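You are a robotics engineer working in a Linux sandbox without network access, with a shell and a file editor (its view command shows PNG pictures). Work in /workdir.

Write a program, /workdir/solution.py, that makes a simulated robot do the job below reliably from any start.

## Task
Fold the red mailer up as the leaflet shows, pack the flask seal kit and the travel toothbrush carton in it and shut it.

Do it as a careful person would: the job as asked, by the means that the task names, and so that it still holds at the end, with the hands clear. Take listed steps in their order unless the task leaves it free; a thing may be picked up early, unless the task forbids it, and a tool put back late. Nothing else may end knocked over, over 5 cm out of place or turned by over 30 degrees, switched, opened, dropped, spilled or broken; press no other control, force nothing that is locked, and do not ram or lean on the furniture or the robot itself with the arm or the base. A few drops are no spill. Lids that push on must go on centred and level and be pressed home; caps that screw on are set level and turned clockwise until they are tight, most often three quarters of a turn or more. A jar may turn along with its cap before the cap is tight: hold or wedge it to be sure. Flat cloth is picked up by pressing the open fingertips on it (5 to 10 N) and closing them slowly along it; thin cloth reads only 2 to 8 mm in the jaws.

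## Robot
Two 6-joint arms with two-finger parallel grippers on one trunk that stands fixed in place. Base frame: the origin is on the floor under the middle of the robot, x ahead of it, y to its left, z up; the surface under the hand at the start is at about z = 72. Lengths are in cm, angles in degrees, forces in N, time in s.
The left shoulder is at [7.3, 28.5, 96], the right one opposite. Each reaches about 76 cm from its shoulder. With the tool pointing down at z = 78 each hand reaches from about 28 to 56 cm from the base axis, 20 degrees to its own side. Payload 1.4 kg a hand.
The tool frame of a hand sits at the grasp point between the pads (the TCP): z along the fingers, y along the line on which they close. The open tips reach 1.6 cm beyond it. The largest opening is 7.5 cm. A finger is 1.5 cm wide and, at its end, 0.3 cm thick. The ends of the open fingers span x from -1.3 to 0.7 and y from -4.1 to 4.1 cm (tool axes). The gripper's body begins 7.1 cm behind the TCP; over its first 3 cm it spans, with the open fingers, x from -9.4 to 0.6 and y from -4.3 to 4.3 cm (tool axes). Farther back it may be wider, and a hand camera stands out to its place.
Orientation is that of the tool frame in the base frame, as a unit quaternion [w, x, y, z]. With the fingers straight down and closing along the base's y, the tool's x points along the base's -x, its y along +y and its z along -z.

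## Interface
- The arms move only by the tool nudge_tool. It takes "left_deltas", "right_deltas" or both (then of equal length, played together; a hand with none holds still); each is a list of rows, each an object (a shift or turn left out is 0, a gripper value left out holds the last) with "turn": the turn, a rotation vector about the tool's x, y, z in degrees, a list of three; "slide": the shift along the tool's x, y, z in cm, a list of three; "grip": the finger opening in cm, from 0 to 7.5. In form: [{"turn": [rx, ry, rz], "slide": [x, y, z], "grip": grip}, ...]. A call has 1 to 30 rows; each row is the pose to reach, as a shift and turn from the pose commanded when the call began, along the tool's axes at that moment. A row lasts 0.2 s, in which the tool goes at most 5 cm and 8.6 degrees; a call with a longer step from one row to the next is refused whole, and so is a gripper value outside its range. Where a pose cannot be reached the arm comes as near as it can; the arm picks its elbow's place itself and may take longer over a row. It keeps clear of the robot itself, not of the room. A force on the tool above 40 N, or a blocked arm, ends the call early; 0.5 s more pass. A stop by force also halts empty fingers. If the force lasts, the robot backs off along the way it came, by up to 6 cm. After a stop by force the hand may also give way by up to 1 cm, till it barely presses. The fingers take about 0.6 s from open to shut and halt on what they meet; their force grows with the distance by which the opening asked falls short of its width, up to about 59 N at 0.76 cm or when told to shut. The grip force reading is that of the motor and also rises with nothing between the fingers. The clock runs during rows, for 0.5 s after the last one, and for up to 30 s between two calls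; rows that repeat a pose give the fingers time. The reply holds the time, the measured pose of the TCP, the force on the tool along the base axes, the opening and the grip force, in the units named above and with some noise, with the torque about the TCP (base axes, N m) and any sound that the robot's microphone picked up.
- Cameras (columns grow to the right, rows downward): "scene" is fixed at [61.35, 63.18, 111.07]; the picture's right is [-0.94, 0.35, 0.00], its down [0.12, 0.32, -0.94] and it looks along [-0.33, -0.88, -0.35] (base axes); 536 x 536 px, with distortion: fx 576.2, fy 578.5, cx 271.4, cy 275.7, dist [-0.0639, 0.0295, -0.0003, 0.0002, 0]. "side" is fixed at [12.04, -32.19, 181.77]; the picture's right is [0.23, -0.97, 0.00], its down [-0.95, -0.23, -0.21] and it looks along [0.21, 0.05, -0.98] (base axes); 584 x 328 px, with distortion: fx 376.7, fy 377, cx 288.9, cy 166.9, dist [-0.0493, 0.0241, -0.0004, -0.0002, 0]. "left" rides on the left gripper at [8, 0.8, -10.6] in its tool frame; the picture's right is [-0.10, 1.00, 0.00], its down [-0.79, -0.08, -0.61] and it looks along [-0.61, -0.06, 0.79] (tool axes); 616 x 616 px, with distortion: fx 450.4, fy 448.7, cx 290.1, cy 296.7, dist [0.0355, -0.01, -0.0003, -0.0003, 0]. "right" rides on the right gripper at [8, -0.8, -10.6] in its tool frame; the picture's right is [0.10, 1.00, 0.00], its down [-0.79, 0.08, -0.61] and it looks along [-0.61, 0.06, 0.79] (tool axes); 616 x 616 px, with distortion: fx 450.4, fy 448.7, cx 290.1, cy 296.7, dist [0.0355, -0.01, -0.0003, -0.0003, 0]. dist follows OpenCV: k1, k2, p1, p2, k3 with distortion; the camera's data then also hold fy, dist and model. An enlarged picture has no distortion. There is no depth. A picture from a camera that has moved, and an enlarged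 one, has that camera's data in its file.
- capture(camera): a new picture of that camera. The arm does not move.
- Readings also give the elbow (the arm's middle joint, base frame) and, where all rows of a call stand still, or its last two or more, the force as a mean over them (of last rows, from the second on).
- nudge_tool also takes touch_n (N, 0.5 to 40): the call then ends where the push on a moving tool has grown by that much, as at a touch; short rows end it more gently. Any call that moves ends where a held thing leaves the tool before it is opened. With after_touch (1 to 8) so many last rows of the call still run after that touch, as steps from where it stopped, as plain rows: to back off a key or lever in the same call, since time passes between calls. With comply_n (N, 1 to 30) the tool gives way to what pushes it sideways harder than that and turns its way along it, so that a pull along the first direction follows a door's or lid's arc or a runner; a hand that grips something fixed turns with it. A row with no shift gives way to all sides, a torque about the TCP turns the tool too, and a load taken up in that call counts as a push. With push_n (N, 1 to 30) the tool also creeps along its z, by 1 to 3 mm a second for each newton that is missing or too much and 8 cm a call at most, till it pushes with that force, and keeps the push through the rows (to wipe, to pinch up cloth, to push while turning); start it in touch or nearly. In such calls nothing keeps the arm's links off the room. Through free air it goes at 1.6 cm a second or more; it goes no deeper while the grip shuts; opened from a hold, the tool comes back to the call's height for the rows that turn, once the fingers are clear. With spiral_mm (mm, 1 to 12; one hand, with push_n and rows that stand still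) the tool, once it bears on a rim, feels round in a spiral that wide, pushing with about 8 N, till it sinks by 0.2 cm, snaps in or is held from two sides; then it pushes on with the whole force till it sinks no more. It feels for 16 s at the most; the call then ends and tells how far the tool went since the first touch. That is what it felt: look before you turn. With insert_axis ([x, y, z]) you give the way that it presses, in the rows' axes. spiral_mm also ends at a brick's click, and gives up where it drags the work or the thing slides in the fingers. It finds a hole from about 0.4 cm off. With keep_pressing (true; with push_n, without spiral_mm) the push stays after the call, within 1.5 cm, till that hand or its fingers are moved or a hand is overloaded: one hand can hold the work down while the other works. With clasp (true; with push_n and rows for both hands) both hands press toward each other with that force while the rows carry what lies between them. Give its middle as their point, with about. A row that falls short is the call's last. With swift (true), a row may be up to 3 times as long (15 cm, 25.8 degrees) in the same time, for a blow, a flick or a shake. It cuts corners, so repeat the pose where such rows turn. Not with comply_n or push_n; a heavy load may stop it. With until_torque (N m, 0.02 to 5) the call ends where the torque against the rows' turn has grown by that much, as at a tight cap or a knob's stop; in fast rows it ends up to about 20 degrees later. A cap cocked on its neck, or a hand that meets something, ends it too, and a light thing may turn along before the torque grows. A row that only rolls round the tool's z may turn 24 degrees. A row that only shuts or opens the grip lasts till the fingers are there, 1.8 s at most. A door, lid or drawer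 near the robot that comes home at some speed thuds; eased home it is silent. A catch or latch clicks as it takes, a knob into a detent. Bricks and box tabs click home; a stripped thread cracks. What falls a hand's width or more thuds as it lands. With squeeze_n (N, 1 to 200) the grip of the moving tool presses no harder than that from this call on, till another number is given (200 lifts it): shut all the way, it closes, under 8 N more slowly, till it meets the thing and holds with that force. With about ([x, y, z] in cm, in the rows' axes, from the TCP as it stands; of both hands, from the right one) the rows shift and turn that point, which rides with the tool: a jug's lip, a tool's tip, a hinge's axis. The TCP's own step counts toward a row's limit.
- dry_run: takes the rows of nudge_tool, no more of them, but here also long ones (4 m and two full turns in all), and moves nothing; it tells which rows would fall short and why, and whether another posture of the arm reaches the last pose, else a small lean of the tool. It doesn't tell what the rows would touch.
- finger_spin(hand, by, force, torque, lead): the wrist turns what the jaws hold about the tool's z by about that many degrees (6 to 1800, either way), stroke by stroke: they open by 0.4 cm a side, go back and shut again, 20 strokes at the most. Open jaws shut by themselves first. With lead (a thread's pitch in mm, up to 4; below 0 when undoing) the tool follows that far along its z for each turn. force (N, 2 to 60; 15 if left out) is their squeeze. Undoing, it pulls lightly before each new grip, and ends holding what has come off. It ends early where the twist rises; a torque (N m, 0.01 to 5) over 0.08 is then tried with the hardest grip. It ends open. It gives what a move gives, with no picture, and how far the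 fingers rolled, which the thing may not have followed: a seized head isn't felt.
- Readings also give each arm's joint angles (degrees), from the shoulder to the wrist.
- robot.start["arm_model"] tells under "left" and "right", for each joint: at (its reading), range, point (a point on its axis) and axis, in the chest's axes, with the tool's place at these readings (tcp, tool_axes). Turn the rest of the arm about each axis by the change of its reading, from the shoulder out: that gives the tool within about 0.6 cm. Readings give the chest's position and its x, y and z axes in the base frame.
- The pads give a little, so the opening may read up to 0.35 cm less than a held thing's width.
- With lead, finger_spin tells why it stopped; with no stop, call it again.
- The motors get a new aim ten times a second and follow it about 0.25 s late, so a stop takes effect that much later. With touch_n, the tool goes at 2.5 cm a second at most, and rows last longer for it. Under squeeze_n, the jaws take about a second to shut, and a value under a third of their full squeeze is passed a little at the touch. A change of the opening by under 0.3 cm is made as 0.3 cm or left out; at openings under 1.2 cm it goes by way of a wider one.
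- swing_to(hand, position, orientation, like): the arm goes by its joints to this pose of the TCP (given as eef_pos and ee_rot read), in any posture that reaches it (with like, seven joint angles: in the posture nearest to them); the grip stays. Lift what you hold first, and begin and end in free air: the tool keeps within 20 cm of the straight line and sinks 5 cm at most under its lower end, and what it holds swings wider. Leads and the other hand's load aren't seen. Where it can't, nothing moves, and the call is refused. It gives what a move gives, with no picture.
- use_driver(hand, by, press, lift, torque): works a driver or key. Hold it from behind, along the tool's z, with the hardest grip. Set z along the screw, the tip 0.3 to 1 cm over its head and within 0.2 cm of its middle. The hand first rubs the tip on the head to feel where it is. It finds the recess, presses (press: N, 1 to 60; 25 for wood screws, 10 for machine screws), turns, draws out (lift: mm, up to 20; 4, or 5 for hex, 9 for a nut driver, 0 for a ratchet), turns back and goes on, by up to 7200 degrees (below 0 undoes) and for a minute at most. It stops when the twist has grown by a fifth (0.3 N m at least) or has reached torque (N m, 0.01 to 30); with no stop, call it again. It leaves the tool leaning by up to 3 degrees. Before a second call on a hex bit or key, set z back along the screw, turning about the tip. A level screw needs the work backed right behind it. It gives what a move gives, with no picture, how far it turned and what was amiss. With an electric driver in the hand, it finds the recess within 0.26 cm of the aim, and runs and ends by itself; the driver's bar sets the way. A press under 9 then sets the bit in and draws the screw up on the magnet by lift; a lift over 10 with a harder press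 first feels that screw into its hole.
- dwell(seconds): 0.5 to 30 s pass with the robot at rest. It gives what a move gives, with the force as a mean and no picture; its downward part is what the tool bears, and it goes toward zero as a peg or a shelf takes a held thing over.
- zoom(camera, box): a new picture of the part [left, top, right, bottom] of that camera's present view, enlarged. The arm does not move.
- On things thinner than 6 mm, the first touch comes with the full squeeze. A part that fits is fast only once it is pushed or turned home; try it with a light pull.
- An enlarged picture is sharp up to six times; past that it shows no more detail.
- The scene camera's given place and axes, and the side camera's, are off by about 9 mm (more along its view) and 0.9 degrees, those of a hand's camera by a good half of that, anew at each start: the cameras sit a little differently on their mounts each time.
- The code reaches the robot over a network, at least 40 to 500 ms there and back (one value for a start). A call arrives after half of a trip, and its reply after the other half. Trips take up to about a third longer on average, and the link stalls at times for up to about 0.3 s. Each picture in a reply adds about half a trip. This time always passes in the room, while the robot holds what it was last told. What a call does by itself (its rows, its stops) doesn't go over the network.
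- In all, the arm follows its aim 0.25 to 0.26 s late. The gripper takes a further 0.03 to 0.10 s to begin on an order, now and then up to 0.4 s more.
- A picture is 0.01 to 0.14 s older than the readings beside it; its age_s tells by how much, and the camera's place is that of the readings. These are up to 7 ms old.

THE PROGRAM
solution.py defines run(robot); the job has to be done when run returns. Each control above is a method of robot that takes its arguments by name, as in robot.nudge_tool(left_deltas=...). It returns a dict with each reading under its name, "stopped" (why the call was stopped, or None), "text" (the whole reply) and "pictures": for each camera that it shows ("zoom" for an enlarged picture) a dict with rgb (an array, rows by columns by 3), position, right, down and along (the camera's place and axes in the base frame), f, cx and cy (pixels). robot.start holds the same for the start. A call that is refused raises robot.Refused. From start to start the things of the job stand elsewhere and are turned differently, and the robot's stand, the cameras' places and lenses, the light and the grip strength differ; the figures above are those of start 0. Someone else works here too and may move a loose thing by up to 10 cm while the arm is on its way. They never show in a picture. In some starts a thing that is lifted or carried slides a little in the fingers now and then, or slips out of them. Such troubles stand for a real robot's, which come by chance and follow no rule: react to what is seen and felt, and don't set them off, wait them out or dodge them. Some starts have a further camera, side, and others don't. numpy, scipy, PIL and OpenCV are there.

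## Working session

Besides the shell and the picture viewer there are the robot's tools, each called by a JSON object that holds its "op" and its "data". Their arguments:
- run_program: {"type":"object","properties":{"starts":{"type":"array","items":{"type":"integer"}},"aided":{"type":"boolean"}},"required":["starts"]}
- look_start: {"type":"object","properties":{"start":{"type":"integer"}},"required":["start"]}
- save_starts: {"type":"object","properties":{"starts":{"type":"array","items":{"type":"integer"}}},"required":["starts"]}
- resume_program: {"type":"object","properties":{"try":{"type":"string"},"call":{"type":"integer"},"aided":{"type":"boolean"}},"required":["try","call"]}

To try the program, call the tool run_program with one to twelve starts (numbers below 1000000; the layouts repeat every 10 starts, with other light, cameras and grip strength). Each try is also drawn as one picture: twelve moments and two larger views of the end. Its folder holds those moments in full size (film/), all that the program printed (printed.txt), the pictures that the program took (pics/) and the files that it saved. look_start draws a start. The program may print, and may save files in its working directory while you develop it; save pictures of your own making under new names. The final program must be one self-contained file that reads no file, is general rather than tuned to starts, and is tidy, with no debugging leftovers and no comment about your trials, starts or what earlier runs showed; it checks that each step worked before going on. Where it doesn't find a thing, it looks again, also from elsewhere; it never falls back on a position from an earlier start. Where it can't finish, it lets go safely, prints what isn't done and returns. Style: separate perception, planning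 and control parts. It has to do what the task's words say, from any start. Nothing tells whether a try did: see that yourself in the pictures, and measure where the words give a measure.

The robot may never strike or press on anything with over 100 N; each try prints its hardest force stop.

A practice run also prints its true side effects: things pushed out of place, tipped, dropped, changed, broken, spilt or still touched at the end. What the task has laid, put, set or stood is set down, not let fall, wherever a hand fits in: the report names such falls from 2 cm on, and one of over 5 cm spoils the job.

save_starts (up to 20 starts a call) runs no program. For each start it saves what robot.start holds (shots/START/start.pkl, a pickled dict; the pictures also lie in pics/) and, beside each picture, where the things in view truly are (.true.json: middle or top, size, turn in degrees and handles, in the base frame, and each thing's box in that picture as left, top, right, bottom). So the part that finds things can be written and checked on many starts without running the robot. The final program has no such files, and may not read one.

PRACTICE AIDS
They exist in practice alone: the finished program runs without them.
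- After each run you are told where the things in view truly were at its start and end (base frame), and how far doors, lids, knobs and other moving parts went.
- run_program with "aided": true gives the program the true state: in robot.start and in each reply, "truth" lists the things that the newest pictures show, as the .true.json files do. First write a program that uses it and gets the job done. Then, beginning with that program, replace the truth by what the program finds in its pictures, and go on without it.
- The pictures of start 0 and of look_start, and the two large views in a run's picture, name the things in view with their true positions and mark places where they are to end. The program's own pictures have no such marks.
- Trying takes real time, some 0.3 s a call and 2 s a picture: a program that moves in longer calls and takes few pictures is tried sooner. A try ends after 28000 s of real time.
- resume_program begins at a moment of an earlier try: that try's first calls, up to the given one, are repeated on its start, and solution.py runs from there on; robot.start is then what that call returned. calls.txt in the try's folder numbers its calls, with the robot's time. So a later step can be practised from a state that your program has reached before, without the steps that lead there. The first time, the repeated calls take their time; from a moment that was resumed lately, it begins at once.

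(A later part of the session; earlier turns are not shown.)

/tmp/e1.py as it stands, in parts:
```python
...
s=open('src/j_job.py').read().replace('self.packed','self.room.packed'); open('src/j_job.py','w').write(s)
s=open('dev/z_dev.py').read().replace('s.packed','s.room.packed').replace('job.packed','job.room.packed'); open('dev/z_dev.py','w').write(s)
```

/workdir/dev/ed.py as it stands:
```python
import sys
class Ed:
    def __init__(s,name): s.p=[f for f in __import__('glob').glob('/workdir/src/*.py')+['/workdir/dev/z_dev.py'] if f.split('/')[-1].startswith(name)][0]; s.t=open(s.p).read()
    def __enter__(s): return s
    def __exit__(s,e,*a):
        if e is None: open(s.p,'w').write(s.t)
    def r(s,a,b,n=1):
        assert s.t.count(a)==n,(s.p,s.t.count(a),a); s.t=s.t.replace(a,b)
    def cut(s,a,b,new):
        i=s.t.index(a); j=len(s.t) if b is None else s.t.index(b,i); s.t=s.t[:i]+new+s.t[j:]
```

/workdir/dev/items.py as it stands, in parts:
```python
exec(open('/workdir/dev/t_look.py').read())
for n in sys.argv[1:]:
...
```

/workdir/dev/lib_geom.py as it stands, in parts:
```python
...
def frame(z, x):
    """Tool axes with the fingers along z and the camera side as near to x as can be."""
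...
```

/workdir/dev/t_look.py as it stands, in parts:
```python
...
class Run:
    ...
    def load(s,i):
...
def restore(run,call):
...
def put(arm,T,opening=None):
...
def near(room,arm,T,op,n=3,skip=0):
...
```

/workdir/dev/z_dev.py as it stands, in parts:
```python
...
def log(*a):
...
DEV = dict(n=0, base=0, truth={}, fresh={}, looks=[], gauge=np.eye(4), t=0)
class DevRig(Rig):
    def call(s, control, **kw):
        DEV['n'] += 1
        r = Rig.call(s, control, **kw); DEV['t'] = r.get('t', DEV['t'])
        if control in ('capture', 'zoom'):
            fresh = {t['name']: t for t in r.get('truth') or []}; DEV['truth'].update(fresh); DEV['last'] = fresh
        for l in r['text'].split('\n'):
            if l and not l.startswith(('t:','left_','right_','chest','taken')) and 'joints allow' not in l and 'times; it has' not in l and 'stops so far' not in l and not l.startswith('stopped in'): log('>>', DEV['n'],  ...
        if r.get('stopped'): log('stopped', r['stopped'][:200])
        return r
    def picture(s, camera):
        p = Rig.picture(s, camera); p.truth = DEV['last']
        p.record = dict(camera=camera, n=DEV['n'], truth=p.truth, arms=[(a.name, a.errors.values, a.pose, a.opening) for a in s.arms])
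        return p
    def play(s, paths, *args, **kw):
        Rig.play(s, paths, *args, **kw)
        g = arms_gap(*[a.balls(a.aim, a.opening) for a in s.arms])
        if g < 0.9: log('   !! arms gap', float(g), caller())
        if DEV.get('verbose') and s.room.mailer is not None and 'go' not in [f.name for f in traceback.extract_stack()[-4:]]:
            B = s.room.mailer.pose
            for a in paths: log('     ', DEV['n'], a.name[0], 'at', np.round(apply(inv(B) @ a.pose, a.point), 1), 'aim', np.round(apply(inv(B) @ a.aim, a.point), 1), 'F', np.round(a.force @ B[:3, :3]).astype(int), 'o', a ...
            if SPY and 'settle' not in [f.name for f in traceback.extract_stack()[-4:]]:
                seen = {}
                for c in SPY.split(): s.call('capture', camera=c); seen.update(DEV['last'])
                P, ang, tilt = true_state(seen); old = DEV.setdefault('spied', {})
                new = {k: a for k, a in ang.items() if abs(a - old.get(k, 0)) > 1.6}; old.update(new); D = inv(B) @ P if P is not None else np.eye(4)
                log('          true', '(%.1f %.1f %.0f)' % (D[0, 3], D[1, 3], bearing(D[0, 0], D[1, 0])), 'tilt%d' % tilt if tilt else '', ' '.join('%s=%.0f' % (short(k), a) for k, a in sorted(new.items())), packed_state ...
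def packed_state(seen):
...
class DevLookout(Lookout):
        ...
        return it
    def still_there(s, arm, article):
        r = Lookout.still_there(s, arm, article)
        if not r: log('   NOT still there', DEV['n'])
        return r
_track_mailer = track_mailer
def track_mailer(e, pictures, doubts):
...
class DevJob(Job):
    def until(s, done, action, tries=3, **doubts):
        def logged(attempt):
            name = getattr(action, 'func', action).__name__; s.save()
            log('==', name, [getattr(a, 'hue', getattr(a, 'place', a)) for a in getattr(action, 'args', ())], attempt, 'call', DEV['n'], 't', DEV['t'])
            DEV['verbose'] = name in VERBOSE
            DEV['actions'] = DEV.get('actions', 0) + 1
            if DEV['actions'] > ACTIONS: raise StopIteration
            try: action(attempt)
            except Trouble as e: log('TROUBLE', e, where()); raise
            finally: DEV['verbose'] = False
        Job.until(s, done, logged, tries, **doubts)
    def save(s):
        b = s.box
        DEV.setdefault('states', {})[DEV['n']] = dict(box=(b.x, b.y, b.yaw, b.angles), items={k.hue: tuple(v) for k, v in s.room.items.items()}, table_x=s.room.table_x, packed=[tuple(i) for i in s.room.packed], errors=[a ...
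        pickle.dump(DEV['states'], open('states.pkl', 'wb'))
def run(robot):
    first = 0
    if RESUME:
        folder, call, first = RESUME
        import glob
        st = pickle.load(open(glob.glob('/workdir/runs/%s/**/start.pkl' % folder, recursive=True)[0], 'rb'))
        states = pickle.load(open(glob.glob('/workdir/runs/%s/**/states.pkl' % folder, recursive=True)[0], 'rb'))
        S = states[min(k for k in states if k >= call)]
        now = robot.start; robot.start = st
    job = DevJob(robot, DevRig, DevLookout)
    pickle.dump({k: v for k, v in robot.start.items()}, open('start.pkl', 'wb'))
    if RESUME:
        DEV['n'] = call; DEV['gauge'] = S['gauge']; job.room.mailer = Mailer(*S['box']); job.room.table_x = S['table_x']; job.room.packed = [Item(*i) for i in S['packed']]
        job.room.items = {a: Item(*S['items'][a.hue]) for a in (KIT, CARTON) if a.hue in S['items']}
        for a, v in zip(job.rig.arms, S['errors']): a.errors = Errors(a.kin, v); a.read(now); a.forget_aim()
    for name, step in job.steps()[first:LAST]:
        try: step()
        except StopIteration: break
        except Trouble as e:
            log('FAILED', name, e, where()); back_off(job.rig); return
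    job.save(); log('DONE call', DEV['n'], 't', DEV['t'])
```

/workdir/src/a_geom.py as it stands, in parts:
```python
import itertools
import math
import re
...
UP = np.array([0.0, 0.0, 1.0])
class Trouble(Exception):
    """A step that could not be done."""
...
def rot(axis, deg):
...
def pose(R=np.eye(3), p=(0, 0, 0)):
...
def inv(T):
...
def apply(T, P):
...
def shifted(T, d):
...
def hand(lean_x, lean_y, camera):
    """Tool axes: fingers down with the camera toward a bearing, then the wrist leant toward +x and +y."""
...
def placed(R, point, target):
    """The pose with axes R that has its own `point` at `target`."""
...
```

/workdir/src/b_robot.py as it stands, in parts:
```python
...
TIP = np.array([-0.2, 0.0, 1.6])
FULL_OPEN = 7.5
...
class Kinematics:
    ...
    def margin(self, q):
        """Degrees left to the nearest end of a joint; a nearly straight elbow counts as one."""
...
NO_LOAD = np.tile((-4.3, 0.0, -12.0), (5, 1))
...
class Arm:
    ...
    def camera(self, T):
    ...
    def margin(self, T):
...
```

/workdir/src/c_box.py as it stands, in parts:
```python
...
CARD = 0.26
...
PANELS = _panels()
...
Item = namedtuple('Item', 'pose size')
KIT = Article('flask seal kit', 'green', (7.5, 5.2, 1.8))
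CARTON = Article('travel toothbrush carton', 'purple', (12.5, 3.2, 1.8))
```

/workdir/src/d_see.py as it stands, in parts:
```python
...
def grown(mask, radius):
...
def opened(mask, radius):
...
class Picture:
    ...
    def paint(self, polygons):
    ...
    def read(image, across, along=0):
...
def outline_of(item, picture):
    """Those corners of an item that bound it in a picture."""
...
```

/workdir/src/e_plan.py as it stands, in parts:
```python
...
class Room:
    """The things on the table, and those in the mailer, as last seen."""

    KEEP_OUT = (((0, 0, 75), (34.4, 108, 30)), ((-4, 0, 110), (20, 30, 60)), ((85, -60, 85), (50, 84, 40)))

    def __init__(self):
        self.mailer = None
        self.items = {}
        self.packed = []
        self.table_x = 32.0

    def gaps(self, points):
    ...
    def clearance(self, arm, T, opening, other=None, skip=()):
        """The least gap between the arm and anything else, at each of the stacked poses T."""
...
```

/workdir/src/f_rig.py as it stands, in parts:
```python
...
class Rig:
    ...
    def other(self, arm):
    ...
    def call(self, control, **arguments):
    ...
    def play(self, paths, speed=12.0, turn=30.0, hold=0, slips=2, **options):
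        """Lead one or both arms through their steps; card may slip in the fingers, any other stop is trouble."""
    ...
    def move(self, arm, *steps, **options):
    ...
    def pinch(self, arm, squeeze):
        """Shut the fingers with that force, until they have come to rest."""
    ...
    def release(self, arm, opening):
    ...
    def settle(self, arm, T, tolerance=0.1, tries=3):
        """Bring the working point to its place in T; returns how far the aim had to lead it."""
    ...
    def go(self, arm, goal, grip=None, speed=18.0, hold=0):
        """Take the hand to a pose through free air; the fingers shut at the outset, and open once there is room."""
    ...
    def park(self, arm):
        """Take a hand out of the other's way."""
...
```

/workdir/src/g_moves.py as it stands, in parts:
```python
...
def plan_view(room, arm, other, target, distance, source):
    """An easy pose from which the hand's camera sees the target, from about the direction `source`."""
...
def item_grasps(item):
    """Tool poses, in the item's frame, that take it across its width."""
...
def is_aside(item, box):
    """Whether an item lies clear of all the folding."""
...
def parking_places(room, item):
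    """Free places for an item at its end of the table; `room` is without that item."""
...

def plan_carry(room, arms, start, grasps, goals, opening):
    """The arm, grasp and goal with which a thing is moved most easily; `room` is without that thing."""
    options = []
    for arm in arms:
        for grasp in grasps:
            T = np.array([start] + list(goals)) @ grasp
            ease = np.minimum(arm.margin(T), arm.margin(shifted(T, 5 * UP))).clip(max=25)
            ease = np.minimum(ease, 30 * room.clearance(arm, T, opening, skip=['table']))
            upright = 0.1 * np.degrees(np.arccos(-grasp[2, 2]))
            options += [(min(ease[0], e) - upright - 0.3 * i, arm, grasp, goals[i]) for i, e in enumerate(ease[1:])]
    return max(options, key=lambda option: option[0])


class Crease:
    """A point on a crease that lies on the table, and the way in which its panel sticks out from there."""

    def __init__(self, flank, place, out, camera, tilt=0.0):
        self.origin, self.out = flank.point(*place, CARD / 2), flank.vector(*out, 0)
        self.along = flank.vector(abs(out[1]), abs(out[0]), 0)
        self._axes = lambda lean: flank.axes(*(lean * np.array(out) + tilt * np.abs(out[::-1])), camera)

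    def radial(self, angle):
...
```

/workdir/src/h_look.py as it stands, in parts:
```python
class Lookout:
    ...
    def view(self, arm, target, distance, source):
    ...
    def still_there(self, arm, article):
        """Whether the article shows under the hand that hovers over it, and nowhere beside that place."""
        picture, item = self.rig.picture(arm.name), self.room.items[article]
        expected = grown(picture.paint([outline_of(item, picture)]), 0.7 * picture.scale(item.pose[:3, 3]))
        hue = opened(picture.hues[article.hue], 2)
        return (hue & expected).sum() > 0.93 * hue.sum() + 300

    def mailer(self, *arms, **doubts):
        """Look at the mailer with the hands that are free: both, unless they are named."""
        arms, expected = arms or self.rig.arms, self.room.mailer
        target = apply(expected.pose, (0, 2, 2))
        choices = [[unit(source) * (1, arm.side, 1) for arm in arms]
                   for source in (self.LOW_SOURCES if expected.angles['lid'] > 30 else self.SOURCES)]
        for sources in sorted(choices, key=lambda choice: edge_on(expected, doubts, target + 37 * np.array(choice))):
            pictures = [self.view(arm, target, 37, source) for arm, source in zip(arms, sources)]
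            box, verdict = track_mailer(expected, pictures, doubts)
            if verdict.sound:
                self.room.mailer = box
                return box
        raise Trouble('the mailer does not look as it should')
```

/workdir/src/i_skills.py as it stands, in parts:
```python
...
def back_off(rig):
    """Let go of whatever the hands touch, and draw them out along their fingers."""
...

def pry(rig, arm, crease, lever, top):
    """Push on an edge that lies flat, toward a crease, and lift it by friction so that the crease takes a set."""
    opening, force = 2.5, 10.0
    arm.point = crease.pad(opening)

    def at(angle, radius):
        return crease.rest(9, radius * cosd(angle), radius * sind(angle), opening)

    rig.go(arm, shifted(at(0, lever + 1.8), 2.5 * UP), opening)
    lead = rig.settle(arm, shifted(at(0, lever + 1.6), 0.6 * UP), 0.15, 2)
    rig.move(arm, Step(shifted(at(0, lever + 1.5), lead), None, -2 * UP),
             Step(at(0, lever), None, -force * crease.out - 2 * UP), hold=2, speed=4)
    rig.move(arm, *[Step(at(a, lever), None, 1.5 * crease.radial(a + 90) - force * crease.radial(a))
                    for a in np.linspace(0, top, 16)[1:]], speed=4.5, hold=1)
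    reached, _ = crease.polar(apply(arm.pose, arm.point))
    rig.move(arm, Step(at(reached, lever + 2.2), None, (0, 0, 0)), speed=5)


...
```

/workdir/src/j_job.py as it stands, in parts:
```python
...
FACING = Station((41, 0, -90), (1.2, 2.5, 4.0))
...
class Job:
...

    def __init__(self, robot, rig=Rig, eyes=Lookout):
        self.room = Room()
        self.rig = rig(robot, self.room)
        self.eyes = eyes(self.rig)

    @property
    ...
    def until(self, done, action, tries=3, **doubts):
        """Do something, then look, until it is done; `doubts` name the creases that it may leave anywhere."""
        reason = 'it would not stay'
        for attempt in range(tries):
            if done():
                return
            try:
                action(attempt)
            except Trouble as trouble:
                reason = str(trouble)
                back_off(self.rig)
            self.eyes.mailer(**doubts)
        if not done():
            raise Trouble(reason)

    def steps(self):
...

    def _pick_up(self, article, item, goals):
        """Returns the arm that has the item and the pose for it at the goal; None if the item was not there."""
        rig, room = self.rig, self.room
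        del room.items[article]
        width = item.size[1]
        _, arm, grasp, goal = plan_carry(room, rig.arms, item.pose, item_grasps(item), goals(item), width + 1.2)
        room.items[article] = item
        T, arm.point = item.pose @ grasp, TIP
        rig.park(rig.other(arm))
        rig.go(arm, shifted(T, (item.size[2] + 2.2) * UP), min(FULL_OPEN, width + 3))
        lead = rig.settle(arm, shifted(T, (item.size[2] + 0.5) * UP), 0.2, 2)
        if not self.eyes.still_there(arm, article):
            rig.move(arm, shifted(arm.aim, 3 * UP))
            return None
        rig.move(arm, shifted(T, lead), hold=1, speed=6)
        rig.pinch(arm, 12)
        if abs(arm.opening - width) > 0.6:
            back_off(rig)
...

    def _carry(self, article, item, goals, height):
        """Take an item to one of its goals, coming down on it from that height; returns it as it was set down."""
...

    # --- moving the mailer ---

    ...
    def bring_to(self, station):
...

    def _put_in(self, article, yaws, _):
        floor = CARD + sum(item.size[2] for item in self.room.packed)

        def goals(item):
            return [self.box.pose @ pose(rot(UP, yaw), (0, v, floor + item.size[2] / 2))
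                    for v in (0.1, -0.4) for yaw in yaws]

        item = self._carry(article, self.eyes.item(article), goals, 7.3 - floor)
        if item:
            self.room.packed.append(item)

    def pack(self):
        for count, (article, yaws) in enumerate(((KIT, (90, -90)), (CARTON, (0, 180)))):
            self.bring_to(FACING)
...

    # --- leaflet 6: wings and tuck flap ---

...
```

{"op": "resume_program", "data": {"try": "081_start3", "call": 481, "aided": true}}

```text
start 3: the program ran to its end; ended at 1370 s after 29 calls; force stops 0; side effects: none; picture: runs/082_start3/film.png
truly, at the start (base frame, cm): red mailer middle [45.6, -2.0, 72.1], turned -33.0 degrees; flask seal kit middle [36.4, 27.3, 72.9], turned 81.0 degrees; red mailer inside top [45.8, -1.6, 72.3], turned -33.0 degrees; travel toothbrush carton middle [45.0, -31.4, 72.9], turned 48.0 degrees; red mailer front wall middle [41.1, -8.9, 72.1], turned to 0.0 degrees (shut 90.0, open 0.0); red mailer left front ear middle [31.3, -2.4, 72.1], turned to -0.0 degrees (shut 90.0, open 0.0); red mailer right front ear middle [51.1, -15.2, 72.1], turned to -0.0 degrees (shut 90.0, open 0.0); red mailer left outer wall middle [34.7, 5.1, 72.1], turned to -0.0 degrees (shut 90.0, open 0.0); red mailer right outer wall middle [56.6, -9.0, 72.1], turned to -0.0 degrees (shut 90.0, open 0.0); red mailer left wall top middle [31.8, 7.0, 72.1], turned to -0.0 degrees (shut 90.0, open 0.0); red mailer right wall top middle [59.5, -10.9, 72.1], turned to -0.0 degrees (shut 90.0, open 0.0); red mailer back wall middle [50.1, 5.0, 72.1], turned to -0.0 degrees (shut 90.0, open 0.0); red mailer left inner wall middle [28.9, 8.8, 72.1], turned to -0.0 degrees (shut 90.0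, open 0.0); red mailer right inner wall middle [62.3, -12.7, 72.1], turned to -0.0 degrees (shut 90.0, open 0.0); red mailer left back ear middle [40.2, 11.3, 72.1], turned to 0.0 degrees (shut 90.0, open 0.0); red mailer right back ear middle [59.9, -1.5, 72.1], turned to 0.0 degrees (shut 90.0, open 0.0)
truly, at the end (base frame, cm): red mailer middle [41.5, -0.1, 72.1], turned -91.0 degrees; flask seal kit middle [41.7, -0.1, 73.2], turned 178.0 degrees; red mailer inside top [41.9, -0.1, 72.3], turned -91.0 degrees; travel toothbrush carton middle [40.8, -0.3, 75.0], turned 88.0 degrees; red mailer right lid wing middle [44.5, -9.1, 83.5], turned to 84.3 degrees (shut 90.0, open 0.0); red mailer tuck flap middle [47.2, -0.2, 91.2], turned to 1.0 degrees (shut 90.0, open 0.0); red mailer left lid wing middle [44.9, 8.6, 83.5], turned to 88.3 degrees (shut 90.0, open 0.0); red mailer right wall top middle [41.3, -9.6, 78.5], turned to 83.7 degrees (shut 90.0, open 0.0); red mailer left wall top middle [41.7, 9.4, 78.5], turned to 84.9 degrees (shut 90.0, open 0.0); red mailer lid middle [47.0, -0.2, 83.4], turned to -1.5 degrees (shut 90.0, open 0.0); red mailer left front ear middle [38.8, 9.5, 75.2], turned to 89.4 degrees (shut 90.0, open 0.0); red mailer right inner wall middle [41.3, -9.2, 75.5], turned to 95.6 degrees (shut 90.0, open 0.0); red mailer right front ear middle [38.4, -9.5, 75.2], turned to 89.4 degrees (shut 90.0, open 0.0); red mailer right outer wall middle [41.3, -10.0, 75.3], turned to 89.6 degrees (shut 90.0, open 0.0); red mailer left inner wall middle [41.7, 9.0, 75.4], turned to 94.4 degrees (shut 90.0, open 0.0); red mailer left outer wall middle [41.8, 9.7, 75.3], turned to 89.6 degrees (shut 90.0, open 0.0)
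truly, parts that move: red mailer front wall turns from 90 (shut) to 0 (open) degrees: 0 at the start, 0 to 142.2 on the way, 89.4 at the end; red mailer left front ear turns from 90 (shut) to 0 (open) degrees: -0 at the start, -15.8 to 150.9 on the way, 89.4 at the end; red mailer right front ear turns from 90 (shut) to 0 (open) degrees: -0 at the start, -15.8 to 139.7 on the way, 89.4 at the end; red mailer left outer wall turns from 90 (shut) to 0 (open) degrees: -0 at the start, -0 to 90.4 on the way, 89.6 at the end; red mailer right outer wall turns from 90 (shut) to 0 (open) degrees: -0 at the start, -0 to 90.4 on the way, 89.6 at the end; red mailer left wall top turns from 90 (shut) to 0 (open) degrees: -0 at the start, -0 to 91.8 on the way, 84.9 at the end; red mailer right wall top turns from 90 (shut) to 0 (open) degrees: -0 at the start, -0 to 84.1 on the way, 83.7 at the end; red mailer back wall turns from 90 (shut) to 0 (open) degrees: -0 at the start, -0 to 145.7 on the way, 89.1 at the end
```

```bash
cd /workdir; dev/lg 82
```

```text
--- 082_start3
== _fold_wing [-1] 0 call 481 t 0
      486 r at [4.6, -5.3, 4.7] aim [4.6, -5.2, 4.8] F [1, -2, 1] o 3.19
      487 r at [4.4, -5.1, 4.7] aim [4.6, -5.2, 4.8] F [0, 0, 0] o 0.27
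          true (0.0 0.0 0)  back=89 beR=89 front=89 feL=89 feR=89 iL=94 iR=96 oR=90 tL=85 tR=84 wR=84  g(0.1 0.1 1.2 89) p(0.2 -0.7 3.0 -1)
      490 r at [4.6, -5.3, 4.5] aim [4.6, -5.2, 4.8] F [1, -2, 12] o 0.27
          true (0.0 0.0 0)    g(0.1 0.1 1.2 89) p(0.2 -0.7 3.0 -1)
      493 l at [-12.4, 7.5, 11.6] aim [-12.5, 7.6, 11.7] F [-3, 9, -3] o 0.0
      494 l at [-5.7, 3.9, 12.1] aim [-5.6, 3.6, 12.0] F [-2, -1, 3] o 0.0
          true (0.0 0.0 0)  beL=89 lid=-4 wL=149  g(0.1 0.1 1.2 89) p(0.2 -0.7 3.0 -1)
      497 l at [-11.0, 2.3, 11.7] aim [-11.0, 2.4, 11.9] F [2, -7, 2] o 0.0
          true (0.0 0.0 0)  oL=90 wL=88  g(0.1 0.1 1.2 89) p(0.2 -0.7 3.0 -1)
      499 l at [-14.1, 2.4, 12.8] aim [-14.0, 2.4, 12.9] F [1, -1, -2] o 0.0
          true (0.0 0.0 0)    g(0.1 0.1 1.2 89) p(0.2 -0.7 3.0 -1)
      501 r at [4.4, -5.2, 4.7] aim [4.6, -5.2, 4.8] F [2, 0, 1] o 0.27
          true (0.0 0.0 0)    g(-0.0 0.2 1.2 89) p(0.2 -0.7 3.0 -1)
      503 r at [4.4, -5.2, 4.7] aim [4.6, -5.2, 4.8] F [1, 0, 0] o 2.57
          true (0.0 0.0 0)    g(-0.0 0.2 1.2 89) p(0.2 -0.7 3.0 -1)
      505 r at [7.6, -5.5, 8.7] aim [7.5, -5.3, 8.8] F [-4, 4, -2] o 2.57
          true (0.0 0.0 0)    g(-0.0 0.2 1.2 89) p(0.2 -0.7 3.0 -1)
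#510  box 40.7 0.2 -91 err(0.1 0.0 -1)  lid=-3/-2 wL=88/88  g(-0.0 0.2 1.2 89) p(0.2 -0.7 3.0 -1)
== _bend_flap [] 0 call 510 t 1370.0
DONE call 510 t 1370.0
```

```bash
cd /workdir; cat src/d_see.py
```

```text
# ===========================================================================
# Perception
# ===========================================================================

def sample(image, pixels):
    """Values of an image at pixels of any shape; zero outside it."""
    flat = np.asarray(pixels, np.float32).reshape(-1, 2)
    padded = np.concatenate([flat, np.zeros((-len(flat) % 1024 + 1024, 2), np.float32)]).reshape(-1, 1024, 2)
    values = cv2.remap(np.asarray(image, np.float32), padded, None, cv2.INTER_LINEAR)
    return values.ravel()[:len(flat)].reshape(np.shape(pixels)[:-1])


def grown(mask, radius):
    return cv2.distanceTransform(np.uint8(~mask), cv2.DIST_L2, 5) <= max(radius, 1)


def closed(mask, radius):
    return ~grown(~grown(mask, radius), radius)


def opened(mask, radius):
    return ~closed(~mask, radius)


class Picture:
    """A picture, sorted by colour; `pose` maps its camera's axes (right, down, along) into the base frame."""

    def __init__(self, data, arms, camera):
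        self.pose = self.given = camera_pose(data)
        self.arm = next((arm for arm in arms if arm.name == camera), None)
        if self.arm:
            self.q = self.arm.kin.solve(self.pose @ inv(self.arm.mount))
            self.locate()
        self.f = np.array([data['f'], data.get('fy', data['f'])], float)
        self.c = np.array([data['cx'], data['cy']], float)
        self.dist = np.zeros(5) if data.get('dist') is None else np.asarray(data['dist'], float)
        self.shape = data['rgb'].shape[:2]
        self.hidden = self._behind(arms)
        self._sort(cv2.GaussianBlur(data['rgb'].astype(np.float32), (0, 0), 0.9))

    def locate(self):
        """Place a hand's camera by what is known of its arm."""
        self.pose = self.given = self.arm.camera(self.arm.errors.true_pose(self.q))

    def _behind(self, arms):
        """Where the robot's own arms stand in the way."""
        mask = np.zeros(self.shape, np.uint8)
        for arm in arms:
            centres = arm.balls(arm.pose, arm.opening)
            margin = 0.3 if arm is self.arm else 1.5
            for pixel, depth, radius in zip(self.project(centres), self.depth(centres), BALL_RADII):
                if depth > radius + 2 and np.abs(pixel - self.c).max() < 1.1 * self.f[0]:
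                    size = (radius + margin) * self.f[0] / depth
                    cv2.circle(mask, tuple(pixel.astype(int).tolist()), int(size), 1, -1)
        return mask > 0

    def _sort(self, rgb):
        level = rgb.min(2)
        plain = (level > 0.62 * rgb.max(2)) & ~self.hidden
        bright = plain & (level >= np.percentile(level[plain], 50)) if plain.any() else ~plain
        r, g, b = np.moveaxis(rgb / np.maximum(np.median(rgb[bright], 0), 60), 2, 0)
        least, most = np.minimum(np.minimum(r, g), b), np.maximum(np.maximum(r, g), b)
        if self.arm:
            black = opened((most < 0.5) & (most < 1.22 * least + 0.03), 4)
            self.hidden |= grown(black & grown(self.hidden, 60), 5)
        self.redness, self.paleness = r - 0.55 * (g + b), (g + b + 0.05) / (2 * r + 0.1)
        self.red = (r > 1.65 * np.maximum(g, b) + 0.02) & ~self.hidden
        self.solid_red = opened(self.red, 1)
        self.light = (least > 0.5) & (least > 0.65 * most) & ~self.hidden
        self.hues = {'green': (g > 1.2 * r + 0.02) & (b < 1.25 * g) & (b > 1.1 * r) & (g < 0.65) & ~self.hidden,
                     'purple': (b > 1.5 * g + 0.03) & (r > 1.15 * g) & (b > 1.15 * r) & ~self.hidden}

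    def depth(self, points):
        return (points - self.pose[:3, 3]) @ self.pose[:3, 2]

    def scale(self, point):
        """Pixels to the centimetre at a point."""
        return self.f[0] / max(np.linalg.norm(point - self.pose[:3, 3]), 10.0)

    def project(self, points):
        Q = (points - self.pose[:3, 3]) @ self.pose[:3, :3]
        x, y = np.moveaxis(Q[..., :2] / np.maximum(Q[..., 2:], 0.5), -1, 0)
        k1, k2, p1, p2, k3 = self.dist
        r2 = np.minimum(x * x + y * y, 1.5)
        radial = 1 + r2 * (k1 + r2 * (k2 + r2 * k3))
        return np.stack([x * radial + 2 * p1 * x * y + p2 * (r2 + 2 * x * x),
                         y * radial + 2 * p2 * x * y + p1 * (r2 + 2 * y * y)], -1) * self.f + self.c

    def on_level(self, pixels, z):
        """Where the rays through the pixels meet a level plane."""
        K = np.array([[self.f[0], 0, self.c[0]], [0, self.f[1], self.c[1]], [0, 0, 1]])
        xy = cv2.undistortPoints(np.asarray(pixels, float).reshape(-1, 1, 2), K, self.dist).reshape(-1, 2)
        rays = np.column_stack([xy, np.ones(len(xy))]) @ self.pose[:3, :3].T
        return self.pose[:3, 3] + rays * (z - self.pose[2, 3]) / np.minimum(rays[:, 2:], -1e-3)

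    def paint(self, polygons):
        mask = np.zeros(self.shape, np.uint8)
        for points in polygons:
            cv2.fillPoly(mask, [np.clip(16 * self.project(points), -1e5, 1e5).astype(np.int32)], 1, shift=4)
        return mask > 0


def best_overlap(points, views, middle, reach, steps):
    """The [x, y, yaw] near `middle` at which a thing's points fall on the most evidence, and their mean evidence.

    `views` pairs pictures with images that are positive where the thing shows and negative where it does not.
    """
    xs, ys, yaws = [m + s * np.arange(-math.ceil(r / s), math.ceil(r / s) + 1) for m, r, s in zip(middle, reach, steps)]
    places = np.array([(x, y, TABLE_Z) for x in xs for y in ys])
    scores = np.array([sum(sample(evidence, picture.project(points @ rot(UP, yaw).T + places[:, None])).mean(1)
                           for picture, evidence in views) for yaw in yaws])
    turn, place = np.unravel_index(scores.argmax(), scores.shape)
    return (*places[place, :2], yaws[turn]), scores.max()


def _rim(name, step=0.4):
    """Points all round a panel, the outward direction at each, and whether the card ends there."""
    outline, points, outward = np.array(PANELS[name][3]), [], []
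    for a, b in zip(outline, np.roll(outline, -1, 0)):
        count = max(1, int(np.linalg.norm(b - a) / step))
        points += [(*(a + (i + 0.5) / count * (b - a)), 0) for i in range(count)]
        outward += [np.cross(unit((*(b - a), 0)), UP) * np.sign(cv2.contourArea(np.float32(outline), True))] * count
    cut = [all(cv2.pointPolygonTest(np.float32(panel[3]), tuple((p + 0.1 * n)[:2]), False) < 0
               for panel in PANELS.values()) for p, n in zip(points, outward)]
    return np.array(points), np.array(outward), np.array(cut)


def _speckle(outline, step=2.0):
    """Points spread evenly over an outline's inside."""
    grid = itertools.product(np.arange(-23, 24, step), np.arange(-10.6, 28, step))
    inside = [(u, v, CARD) for u, v in grid if cv2.pointPolygonTest(np.float32(outline), (u, v), False) > 0]
    return np.reshape(inside, (-1, 3))


RIMS = {name: _rim(name) for name in PANELS}
RIM_PANELS = np.concatenate([[name] * len(RIMS[name][0]) for name in PANELS])
RIM_IS_CUT = np.concatenate([RIMS[name][2] for name in PANELS])
SPECKLES = {name: _speckle(panel[3]) for name, panel in PANELS.items()}


def facing(box, picture):
    """Each panel's frame, moved to that face of the card which the camera sees."""
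    eye = picture.pose[:3, 3]
    return {name: shifted(F, CARD * F[:3, 2] * ((eye - F[:3, 3]) @ F[:3, 2] > CARD / 2))
            for name, F in box.frames().items()}


def silhouette(box, picture):
    return picture.paint([apply(F, np.insert(PANELS[name][3], 2, 0, 1)) for name, F in facing(box, picture).items()])


def search_mailer(box, pictures, reach, steps):
    """The mailer, bent as it is, at the place within reach where it covers the most red."""
    points = np.concatenate([apply(F, SPECKLES[name]) for name, F in panel_frames(box.angles).items()])
    views = [(p, cv2.blur(p.red - 1.0 * p.light, (5, 5))) for p in pictures]
    place, score = best_overlap(points, views, (box.x, box.y, box.yaw), reach, steps)
    return box.at(*place), score


def misfit(box, picture):
    """The areas (cm2) where the mailer should show and does not, and where red shows close beside it."""
    model, scale = silhouette(box, picture), picture.scale(box.pose[:3, 3])
    _, labels = cv2.connectedComponents(np.uint8(picture.solid_red))
    stray = np.isin(labels, labels[model & (labels > 0)]) & ~model & grown(model, 3 * scale)
    return [opened(wrong, 0.3 * scale).sum() / scale ** 2 for wrong in (model & picture.light, stray)]


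def in_view(box, points, eye):
    """Which points of the card no other panel covers."""
    seen = np.ones(len(points), bool)
    for name, F in box.frames().items():
        P, E = apply(inv(F), points) - CARD / 2 * UP, apply(inv(F), eye) - CARD / 2 * UP
        through = P + (P[:, 2] / (P[:, 2] - E[2] + 1e-9))[:, None] * (E - P)
        normals, offsets = HULLS[name]
        seen &= ~((P[:, 2] * np.sign(E[2]) < -0.05) & ((through[:, :2] @ normals.T - offsets).max(1) < 0.2))
    return seen


def edge_on(box, names, eyes):
    """Whether any of the named panels turns only its edge to all these eyes."""
    return any(np.abs(unit(eyes - apply(F, RIMS[name][0].mean(0))) @ F[:3, 2]).max() < 0.2
               for name, F in box.frames().items() if name in names)


Edges = namedtuple('Edges', 'points panels distances slopes')


def _probe(picture, frames, lift):
    """The panels' rims, their outward directions, their pixels, and the normals to them in the picture."""
    points = np.concatenate([apply(F, RIMS[name][0] + lift * UP) for name, F in frames.items()])
    outward = np.concatenate([RIMS[name][1] @ F[:3, :3].T for name, F in frames.items()])
    along = np.concatenate([np.cross(RIMS[name][1], UP) @ F[:3, :3].T for name, F in frames.items()])
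    pixels = picture.project(points)
    return points, outward, pixels, unit(picture.project(points + 0.05 * along) - pixels + 1e-9)[:, ::-1] * (1, -1)


def _nearest_peaks(picture, points, pixels, normals, keep, reach, response):
    """Search across the kept points for the nearest peak of a response; NaN where there is none."""
    around = pixels[:, None] + np.array([-4, 0, 4])[:, None] * normals[:, None]
    keep = keep & (picture.depth(points) > 8) & (sample(~picture.hidden, around) > 0.99).all(1)
    points, pixels, normals = points[keep], pixels[keep], normals[keep]
    offsets = np.arange(-reach - 1, reach + 2)

    def read(image, across, along=0):
        return sample(image, pixels[:, None] + (offsets + across)[:, None] * normals[:, None]
                      + along * normals[:, None, ::-1] * (1, -1))

    strength, valid = response(read)
    before, peak, after = strength[:, :-2], strength[:, 1:-1], strength[:, 2:]
    good = (peak >= before) & (peak > after) & valid[:, 1:-1]
    places = offsets[1:-1] + 0.5 * (before - after) / np.minimum(before - 2 * peak + after, -1e-9)
    nearest = np.where(good, np.abs(places), np.inf).argmin(1)
    distances = np.where(good, places, np.nan)[np.arange(len(points)), nearest]
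    slopes = [((picture.project(points + 0.01 * e) - pixels) * normals).sum(1) / 0.01 for e in np.eye(3)]
    return Edges(points, RIM_PANELS[keep], distances, np.transpose(slopes))


def match_edges(box, picture, reach):
    """Points of the mailer's edges, how many pixels from each the edge shows, and how that changes as they move.

    Against the room an edge shows where red ends; against the mailer itself, as the pale line of its cut face.
    """
    def red_ends(read):
        drop = read(picture.redness, -1) - read(picture.redness, 1)
        return drop, ((drop > 0.035) & (read(picture.red, -3) > 0.5) & (read(picture.red, 3) < 0.5)
                      & (read(picture.hidden, 3) < 0.01))

    def pale_line(read):
        middle, left, right = (np.mean([read(picture.paleness, across, along) for along in (-3, -1, 1, 3)], 0)
                               for across in (0, -4, 4))
        return middle, (middle > np.maximum(left, right) + 0.05) & (np.maximum(left, right) < 0.66)

    model, scale, eye = silhouette(box, picture), picture.scale(box.pose[:3, 3]), picture.pose[:3, 3]
    points, _, pixels, normals = _probe(picture, facing(box, picture), 0)
    beside = np.array([2.0, 0.45 * scale + 2])[:, None, None]
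    ahead, behind = (sample(model, pixels + s * beside * normals) > 0.5 for s in (1, -1))
    normals[ahead[0]] *= -1
    bounding = ahead[0] & ~behind.any(0) | behind[0] & ~ahead.any(0)
    outer = _nearest_peaks(picture, points, pixels, normals, bounding, reach, red_ends)
    points, outward, pixels, normals = _probe(picture, box.frames(), CARD / 2)
    showing = (RIM_IS_CUT & ahead.all(0) & behind.all(0) & ((unit(eye - points) * outward).sum(1) > 0.45)
               & (points[:, 2] > TABLE_Z + 1) & in_view(box, points, eye))
    inner = _nearest_peaks(picture, points, pixels, normals, showing, reach, pale_line)
    return Edges(*map(np.concatenate, zip(outer, inner)))


Verdict = namedtuple('Verdict', 'cost share sound')


def judge(box, pictures):
    """How badly the mailer explains the pictures, the share of its edges that show, and if that will do."""
    bare, stray = np.sum([misfit(box, picture) for picture in pictures], 0)
    matched = np.concatenate([np.abs(match_edges(box, picture, 3).distances) < 2.5 for picture in pictures])
    share = matched.sum() / (len(matched) + 10)
    return Verdict(bare + stray + 0.1 * (~matched).sum() - 0.2 * matched.sum(), share, bare < 6 and share > 0.62)


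def fit_mailer(expected, pictures, spreads, shake=(0.06, 0.12), reaches=(24, 16, 10, 6, 4, 3)):
    """Fit the mailer's edges to the pictures.

    `spreads` tells how far its place, its yaw and its creases may be from what is expected, `shake` the same of
    the cameras, which are moved too. Returns the mailer and the covariance of the unknowns, the cameras' last.
    """
    creases = [name for name in spreads if name in PANELS]
    own = 3 + len(creases)
    prior = np.diag(1 / np.square([spreads['place']] * 2 + [spreads['yaw']] + [spreads[name] for name in creases]
                                  + list(np.repeat(shake, 3)) * len(pictures)))
    x, box = np.zeros(len(prior)), expected
    for picture in pictures:
        picture.pose = picture.given
    for reach in reaches:
        frames, rows, distances = box.frames(), [], []
        for i, picture in enumerate(pictures):
            edges = match_edges(box, picture, reach)
            points, panels, d, slopes = (column[np.isfinite(edges.distances)] for column in edges)
            J = np.zeros((len(d), len(x)))
            J[:, :2], J[:, 2] = slopes[:, :2], np.radians(np.cross(points - box.pose[:3, 3], slopes)[:, 2])
            for j, name in enumerate(creases):
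                _, point, axis, _ = PANELS[name]
                levers = np.cross(points - apply(frames[name], (*point, CARD / 2)), slopes)
                J[:, 3 + j] = np.radians(levers @ frames[name][:3, :2] @ axis) * np.isin(panels, CARRIED[name])
            J[:, own + 6 * i:own + 6 * i + 6] = -np.hstack(
                [slopes, np.radians(np.cross(points - picture.pose[:3, 3], slopes))])
            rows.append(J)
            distances.append(d)
        J, distances, step = np.concatenate(rows), np.concatenate(distances), np.zeros(len(x))
        for _ in range(6):
            weights = 0.25 / (max(0.7, reach / 6) ** 2 + (distances - J @ step) ** 2)
            H = J.T @ (J * weights[:, None]) + prior
            step = np.linalg.solve(H, J.T @ (weights * distances) - prior @ x)
        x += step
        box = expected.at(expected.x + x[0], expected.y + x[1], expected.yaw + x[2]).bent(
            **{name: min(expected.angles[name] + change, 92 if name == 'lid' else 150)
               for name, change in zip(creases, x[3:])})
        for picture, change in zip(pictures, x[own:].reshape(-1, 6)):
            picture.pose = pose(from_rotvec(change[3:]) @ picture.given[:3, :3], picture.given[:3, 3] + change[:3])
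    return box, np.linalg.inv(H)


def variants(box, name):
    """The ways in which a crease may have been left: a side wall's three curl together, a low lid has its flap in."""
    if name == 'lid':
        return [box.bent(lid=angle, flap=177 - angle if angle > 56 else flap)
                for angle in range(-17, 92, 6) for flap in {box.angles['flap'], 68}]
    if not name.startswith('inner'):
        return [box.bent(**{name: angle}) for angle in range(-18, 121, 6)]
    states = [(90, 180)] + list(itertools.product(range(6, 67, 12), range(0, 121, 30)))
    return [box.bent(**{'outer' + name[-1]: angle, 'top' + name[-1]: curl / 2, name: curl / 2}) for angle, curl in states]


def track_mailer(expected, pictures, doubts):
    """The mailer in the pictures, and the verdict on it; `doubts` are the spreads of creases that may be far off."""
    spreads = dict({name: 2.5 if abs(a) > 12 else 1.0 for name, a in expected.angles.items()}, place=1.5, yaw=4.0)
    spreads.update(dict({'base': 0.3}, **doubts))

    def better(best, start):
        box, _ = fit_mailer(start, pictures, spreads, reaches=(24, 16, 10, 6, 4, 3) if best is None else (10, 6, 4, 3))
        verdict = judge(box, pictures)
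        return (box, verdict) if best is None or verdict.cost < best[1].cost - 1.5 else best

    best = better(None, expected)
    if not best[1].sound:
        best = better(best, search_mailer(expected, pictures, (12, 12, 30), (1.0, 1.0, 4))[0])
    for name in [name for name in doubts if name in PANELS and doubts[name] > 7] * 2:
        box = best[0]
        other = min(variants(box, name), key=lambda other: judge(other, pictures).cost)
        if max(abs(other.angles[crease] - box.angles[crease]) for crease in PANELS) > 5:
            best = better(best, other)
    return best


def search_item(article, picture, level=TABLE_Z):
    """The places in a picture where the article may be lying at that level, each with its fit (up to 1)."""
    length, width, height = article.size
    left, found = opened(picture.hues[article.hue], 1), []
    while left.any() and len(found) < 3:
        _, labels, stats, centroids = cv2.connectedComponentsWithStats(np.uint8(left))
        label = 1 + stats[1:, cv2.CC_STAT_AREA].argmax()
        scale = picture.scale(picture.on_level(centroids[label], level + height)[0])
        patch = left & grown(labels == label, 0.5 * length * scale)
        left = left & ~patch
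        spot = picture.on_level(np.argwhere(patch).mean(0)[::-1], level + height)[0]
        if patch.sum() < 2 * scale ** 2 or not (15 < spot[0] < 75 and abs(spot[1]) < 70):
            found.append((0.0, None))
            continue
        ground = picture.light | picture.red
        body = closed(~ground & ~picture.hidden, 0.5 * scale) & grown(patch, 2.2 * scale)
        views = [(picture, cv2.blur(body - 1.0 * (ground & ~body), (3, 3)))]
        options = []
        for size, doubt in (((length, width, height), 0.0), ((length, height, width), 0.06)):
            points = size * np.array(list(itertools.product(np.linspace(-0.49, 0.49, 21),
                                                            np.linspace(-0.48, 0.48, 11), (0, 1))))
            points += (level - TABLE_Z) * UP
            place, _ = best_overlap(points[::3], views, (*spot[:2], 0), (4, 4, 90), (0.7, 0.7, 12))
            place, score = best_overlap(points, views, place, (0.75, 0.75, 8), (0.15, 0.15, 2))
            item = Item(pose(rot(UP, place[2]), (*place[:2], level + size[2] / 2)), np.array(size))
            covered = (picture.paint([outline_of(item, picture)]) & body).sum() / max(body.sum(), 1)
            options.append((min(score, covered) - doubt, item))
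        found.append(max(options, key=lambda option: option[0]))
    return [(score, item) for score, item in found if score > 0.25]


def outline_of(item, picture):
    """Those corners of an item that bound it in a picture."""
    corners = apply(item.pose, np.array(list(itertools.product((-0.5, 0.5), repeat=3))) * item.size)
    return corners[cv2.convexHull(np.float32(picture.project(corners)), returnPoints=False).ravel()]


Sighting = namedtuple('Sighting', 'arm q camera weight')


def sight_blank(picture, box, rough):
    """Where a hand's camera stood, in the frame of the flat blank that it shows; None if that is not clear."""
    picture.locate()
    if rough:
        box, _ = search_mailer(box, [picture], (10, 10, 12), (1.25, 1.25, 4))
    box, covariance = fit_mailer(box, [picture], {'place': 1e-3, 'yaw': 1e-3}, (2.0, 4.0),
                                 (40, 30) * rough + (22, 16, 10, 6, 4, 3, 3))
    covariance = covariance[3:, 3:]
    if np.diag(covariance)[:3].max() > 0.4 ** 2 or judge(box, [picture]).share < 0.85:
        return None
    turn = np.kron(np.eye(2), box.pose[:3, :3])
    covariance = turn.T @ covariance @ turn + np.diag(np.repeat([0.04, 0.08], 3) ** 2)
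    return Sighting(picture.arm, picture.q, inv(box.pose) @ picture.pose, np.linalg.inv(np.linalg.cholesky(covariance)))


def calibrate(arms, sightings, box):
    """The errors of each arm and the blank's place that explain the sightings, and how badly each is explained."""
    count = len(Errors.SPREAD)

    def unpack(x):
        return ({arm: Errors(arm.kin, x[3 + count * i:3 + count * (i + 1)]) for i, arm in enumerate(arms)},
                box.at(*(x[:3] + (box.x, box.y, box.yaw))))

    def misses(x):
        errors, blank = unpack(x)
        result = []
        for arm in arms:
            own = [s for s in sightings if s.arm is arm]
            if own:
                C = inv(blank.pose) @ errors[arm].true_pose(np.array([s.q for s in own])) @ arm.mount @ errors[arm].mount
                seen = np.array([s.camera for s in own])
                d = np.hstack([C[:, :3, 3] - seen[:, :3, 3], rotvec(C[:, :3, :3] @ inv(seen)[:, :3, :3])])
                result += [s.weight @ row for s, row in zip(own, d)]
        return np.array(result)

    spread = np.r_[20, 20, 40, np.tile(Errors.SPREAD, len(arms))]
    x = least_squares(lambda x: np.r_[misses(x).ravel(), x / spread], np.zeros(len(spread)), x_scale=spread,
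                      loss='soft_l1', f_scale=2.5, max_nfev=40).x
    return (*unpack(x), np.sqrt(np.mean(misses(x) ** 2, 1)))
```

```bash
cd /workdir; python3 - <<'E'
exec(open('dev/ed.py').read())
with Ed('j') as e:
    e.r("""    def __init__(self, robot, rig=Rig, eyes=Lookout):
        self.room = Room()
        self.rig = rig(robot, self.room)
        self.eyes = eyes(self.rig)
""","""    def __init__(self, robot):
        self.room = Room()
        self.rig = Rig(robot, self.room)
        self.eyes = Lookout(self.rig)
""")
    e.cut("    def _pick_up(self","    # --- moving the mailer","""    def _carry(self, article, goals, height):
        \"\"\"Take an article to one of its goals, coming down on it from that height.\"\"\"
        rig, room = self.rig, self.room
        item = room.items[article]
        arm, grasp, goal = plan_carry(room.without(article), rig.arms, item, goals)
        rig.park(rig.other(arm))
        lead = hover(rig, arm, item, grasp)
        if not self.eyes.still_there(arm, article):
            rig.move(arm, shifted(arm.aim, 3 * UP))
            raise Trouble('the %s has been moved' % article.name)
        held = pick_up(rig, arm, item, grasp, lead)
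        del room.items[article]
        try:
            kept = set_down(rig, arm, goal @ held, height)
        except Trouble:
            set_down(rig, arm, item.pose @ held, 0.7)
            raise
        if not kept:
            raise Trouble('the %s has slipped out of the fingers' % article.name)
        return Item(goal, item.size)

    def _put_aside(self, article, _):
        places = parking_places(self.room.without(article), self.room.items[article])
        self.room.items[article] = self._carry(article, places, 0.7)

    def make_room(self):
        for article in (KIT, CARTON):
            self.until(lambda: is_aside(self.eyes.item(article), self.box), partial(self._put_aside, article), 5)

""")
    e.cut("    def _put_in(self","    # --- leaflet 6","""    def _put_in(self, article, yaws, _):
        item, floor = self.eyes.item(article), CARD + sum(self.room.packed.values())
        self._carry(article, [self.box.pose @ pose(rot(UP, yaw), (0, v, floor + item.size[2] / 2))
                              for v in (0.1, -0.4) for yaw in yaws], 7.3 - floor)

    def pack(self):
        for article, yaws in ((KIT, (90, -90)), (CARTON, (0, 180))):
            self.bring_to(FACING)
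            self.until(lambda: article not in self.room.items and self.eyes.shows_inside(article),
                       partial(self._put_in, article, yaws), 6)
            self.room.packed[article] = article.size[2]

""")
    e.r("""        except Trouble as trouble:
            back_off(job.rig)
            print('Stopped because %s. Not done: %s.' % (trouble, ', '.join(name for name, _ in steps[i:])))""",
"""        except Exception as trouble:
            back_off(job.rig)
            print('Stopped: %s. Not done: %s.' % (trouble, ', '.join(name for name, _ in steps[i:])))""")
with Ed('i') as e:
    e.r("def pry(rig",'''def hover(rig, arm, item, grasp):
    """Bring the open fingers over an item; returns how far the aim has to lead them."""
    T, arm.point = item.pose @ grasp, TIP
    rig.go(arm, shifted(T, (item.size[2] + 2.2) * UP), min(FULL_OPEN, item.size[1] + 3))
    return rig.settle(arm, shifted(T, (item.size[2] + 0.5) * UP), 0.2, 2)


def pick_up(rig, arm, item, grasp, lead):
    """Take the item under the fingers and lift it; returns the hand's pose in the item's frame."""
    rig.move(arm, shifted(item.pose @ grasp, lead), hold=1, speed=6)
    rig.pinch(arm, 12)
    if abs(arm.opening - item.size[1]) > 0.6:
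        raise Trouble('the fingers have not closed across the article')
    held = inv(item.pose) @ arm.pose
    arm.load = apply(inv(held), np.outer(np.linspace(-1, 1, 5), (item.size[0] / 2 - 1.2, 0, 0)))
    rig.move(arm, shifted(arm.aim, 2.5 * UP), speed=8)
    return held


def set_down(rig, arm, T, height):
    """Come down on the pose T from that height and let go; tells whether the fingers still had their load."""
    rig.go(arm, shifted(T, (height + 1.5) * UP), speed=12)
    lead = rig.settle(arm, shifted(T, height * UP), 0.2, 2)
    kept = arm.opening > 1
    if kept:
        rig.move(arm, shifted(T, lead - 0.1 * UP), hold=1, speed=5)
    rig.release(arm, arm.opening + 1.2)
    arm.load = NO_LOAD
    rig.move(arm, shifted(T, (height + 3) * UP))
    return kept


def pry(rig''')
with Ed('g') as e:
    e.cut("def plan_carry(","class Crease",'''def plan_carry(room, arms, item, goals):
    """The arm, grasp and goal with which an item is moved most easily; `room` is without that item."""
    options = []
    for arm, grasp in itertools.product(arms, item_grasps(item)):
        T = np.array([item.pose] + goals) @ grasp
        ease = np.minimum(arm.margin(T), arm.margin(shifted(T, 5 * UP))).clip(max=25)
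        ease = np.minimum(ease, 30 * room.clearance(arm, T, item.size[1] + 1.2, skip=['table']))
        upright = 0.1 * np.degrees(np.arccos(-grasp[2, 2]))
        options += [(min(ease[0], e) - upright - 0.3 * i, arm, grasp, goals[i]) for i, e in enumerate(ease[1:])]
    if not options:
        raise Trouble('there is no free place for an article')
    return max(options, key=lambda option: option[0])[1:]


''')
with Ed('e') as e:
    e.r('''"""The things on the table, and those in the mailer, as last seen."""''','''"""The mailer and the articles on the table as last seen, and the heights of those that are packed."""''')
    e.r("        self.packed = []\n        self.table_x = 32.0\n",'''        self.packed = {}
        self.table_x = 32.0

    def without(self, article):
        room = copy.copy(self)
        room.items = {other: item for other, item in self.items.items() if other != article}
        return room
''')
with Ed('a') as e: e.r("import itertools\n","import copy\nimport itertools\n")
with Ed('h') as e:
    e.cut("        expected = grown(picture.paint([outline_of","    def mailer(",'''        return shows_within(article, picture, outline_of(item, picture))

    def shows_inside(self, article):
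        """Whether the article lies in the open mailer."""
        box = self.room.mailer
        picture = self.view(self.rig.left, apply(box.pose, (0, 0, 2)), 30, box.pose[:3, :3] @ (-0.1, -0.2, 1))
        return shows_within(article, picture, apply(box.pose, np.insert(PANELS['base'][3], 2, 6.3, 1)))

''')
    e.r("Whether the article shows under the hand that hovers over it, and nowhere beside that place.","Whether the article is still under the hand that hovers over it.")
with Ed('d') as e:
    e.r("Sighting = namedtuple(",'''def shows_within(article, picture, outline):
    """Whether the article's colour shows inside an outline, and nowhere beside it."""
    region, scale = picture.paint([outline]), picture.scale(outline.mean(0))
    hue = opened(picture.hues[article.hue], 2) & grown(region, 10 * scale)
    return (hue & grown(region, 0.7 * scale)).sum() > 0.93 * hue.sum() + 0.5 * scale ** 2


Sighting = namedtuple(''')
with Ed('z') as e:
    e.r("class DevRig(Rig):","Rig0, Lookout0 = Rig, Lookout\nclass DevRig(Rig):")
    e.t=e.t.replace("Rig.call(s","Rig0.call(s").replace("Rig.picture(s","Rig0.picture(s").replace("Rig.play(s","Rig0.play(s")
    for m in ('survey','item','still_there'): e.r("Lookout.%s(s"%m,"Lookout0.%s(s"%m)
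    e.r("_track_mailer = track_mailer","""    def shows_inside(s, article):
        r = Lookout0.shows_inside(s, article); log('   inside', article.hue, r, DEV['n'], packed_state(DEV['last'])); return r
Rig, Lookout = DevRig, DevLookout
_track_mailer = track_mailer""")
    e.r("DevJob(robot, DevRig, DevLookout)","DevJob(robot)")
    e.r("packed=[tuple(i) for i in s.room.packed]","packed=list(s.room.packed.values())")
    e.r("job.room.packed = [Item(*i) for i in S['packed']]","job.room.packed = {a: 1.8 for a, _ in zip((KIT, CARTON), S['packed'])}")
    e.r("        except Trouble as e:\n            log('FAILED'","        except Exception as e:\n            log('FAILED'")
E
cat > /tmp/t1.py <<'E'
exec(open('/workdir/dev/t_look.py').read())
r,room,L,R=restore('81.3',461)
room.packed={}
put(L,placed(hand(0,0,180),TIP,(32,34,90)),7.5); put(R,placed(hand(0,0,180),TIP,(32,-34,90)),7.5)
box=room.mailer
T=plan_view(room,L,R,apply(box.pose,(0,0,2)),30,box.pose[:3,:3]@(-0.1,-0.2,1))
print(np.round(apply(inv(box.pose),L.camera(T)[:3,3]),1), near(room,L,T,7.5))
E
python3 /tmp/t1.py; dev/mk "LAST=9"; awk 'length>120{print FILENAME": "FNR}' src/*.py
```

```text
[-9.1 -2.  30.3] m37 zone1:4.0(arm2) flap:4.9(f0) lid:5.4(f0)
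src/c_box.py: 15
src/d_see.py: 310
src/d_see.py: 410
src/f_rig.py: 162
src/j_job.py: 172
src/j_job.py: 222
```

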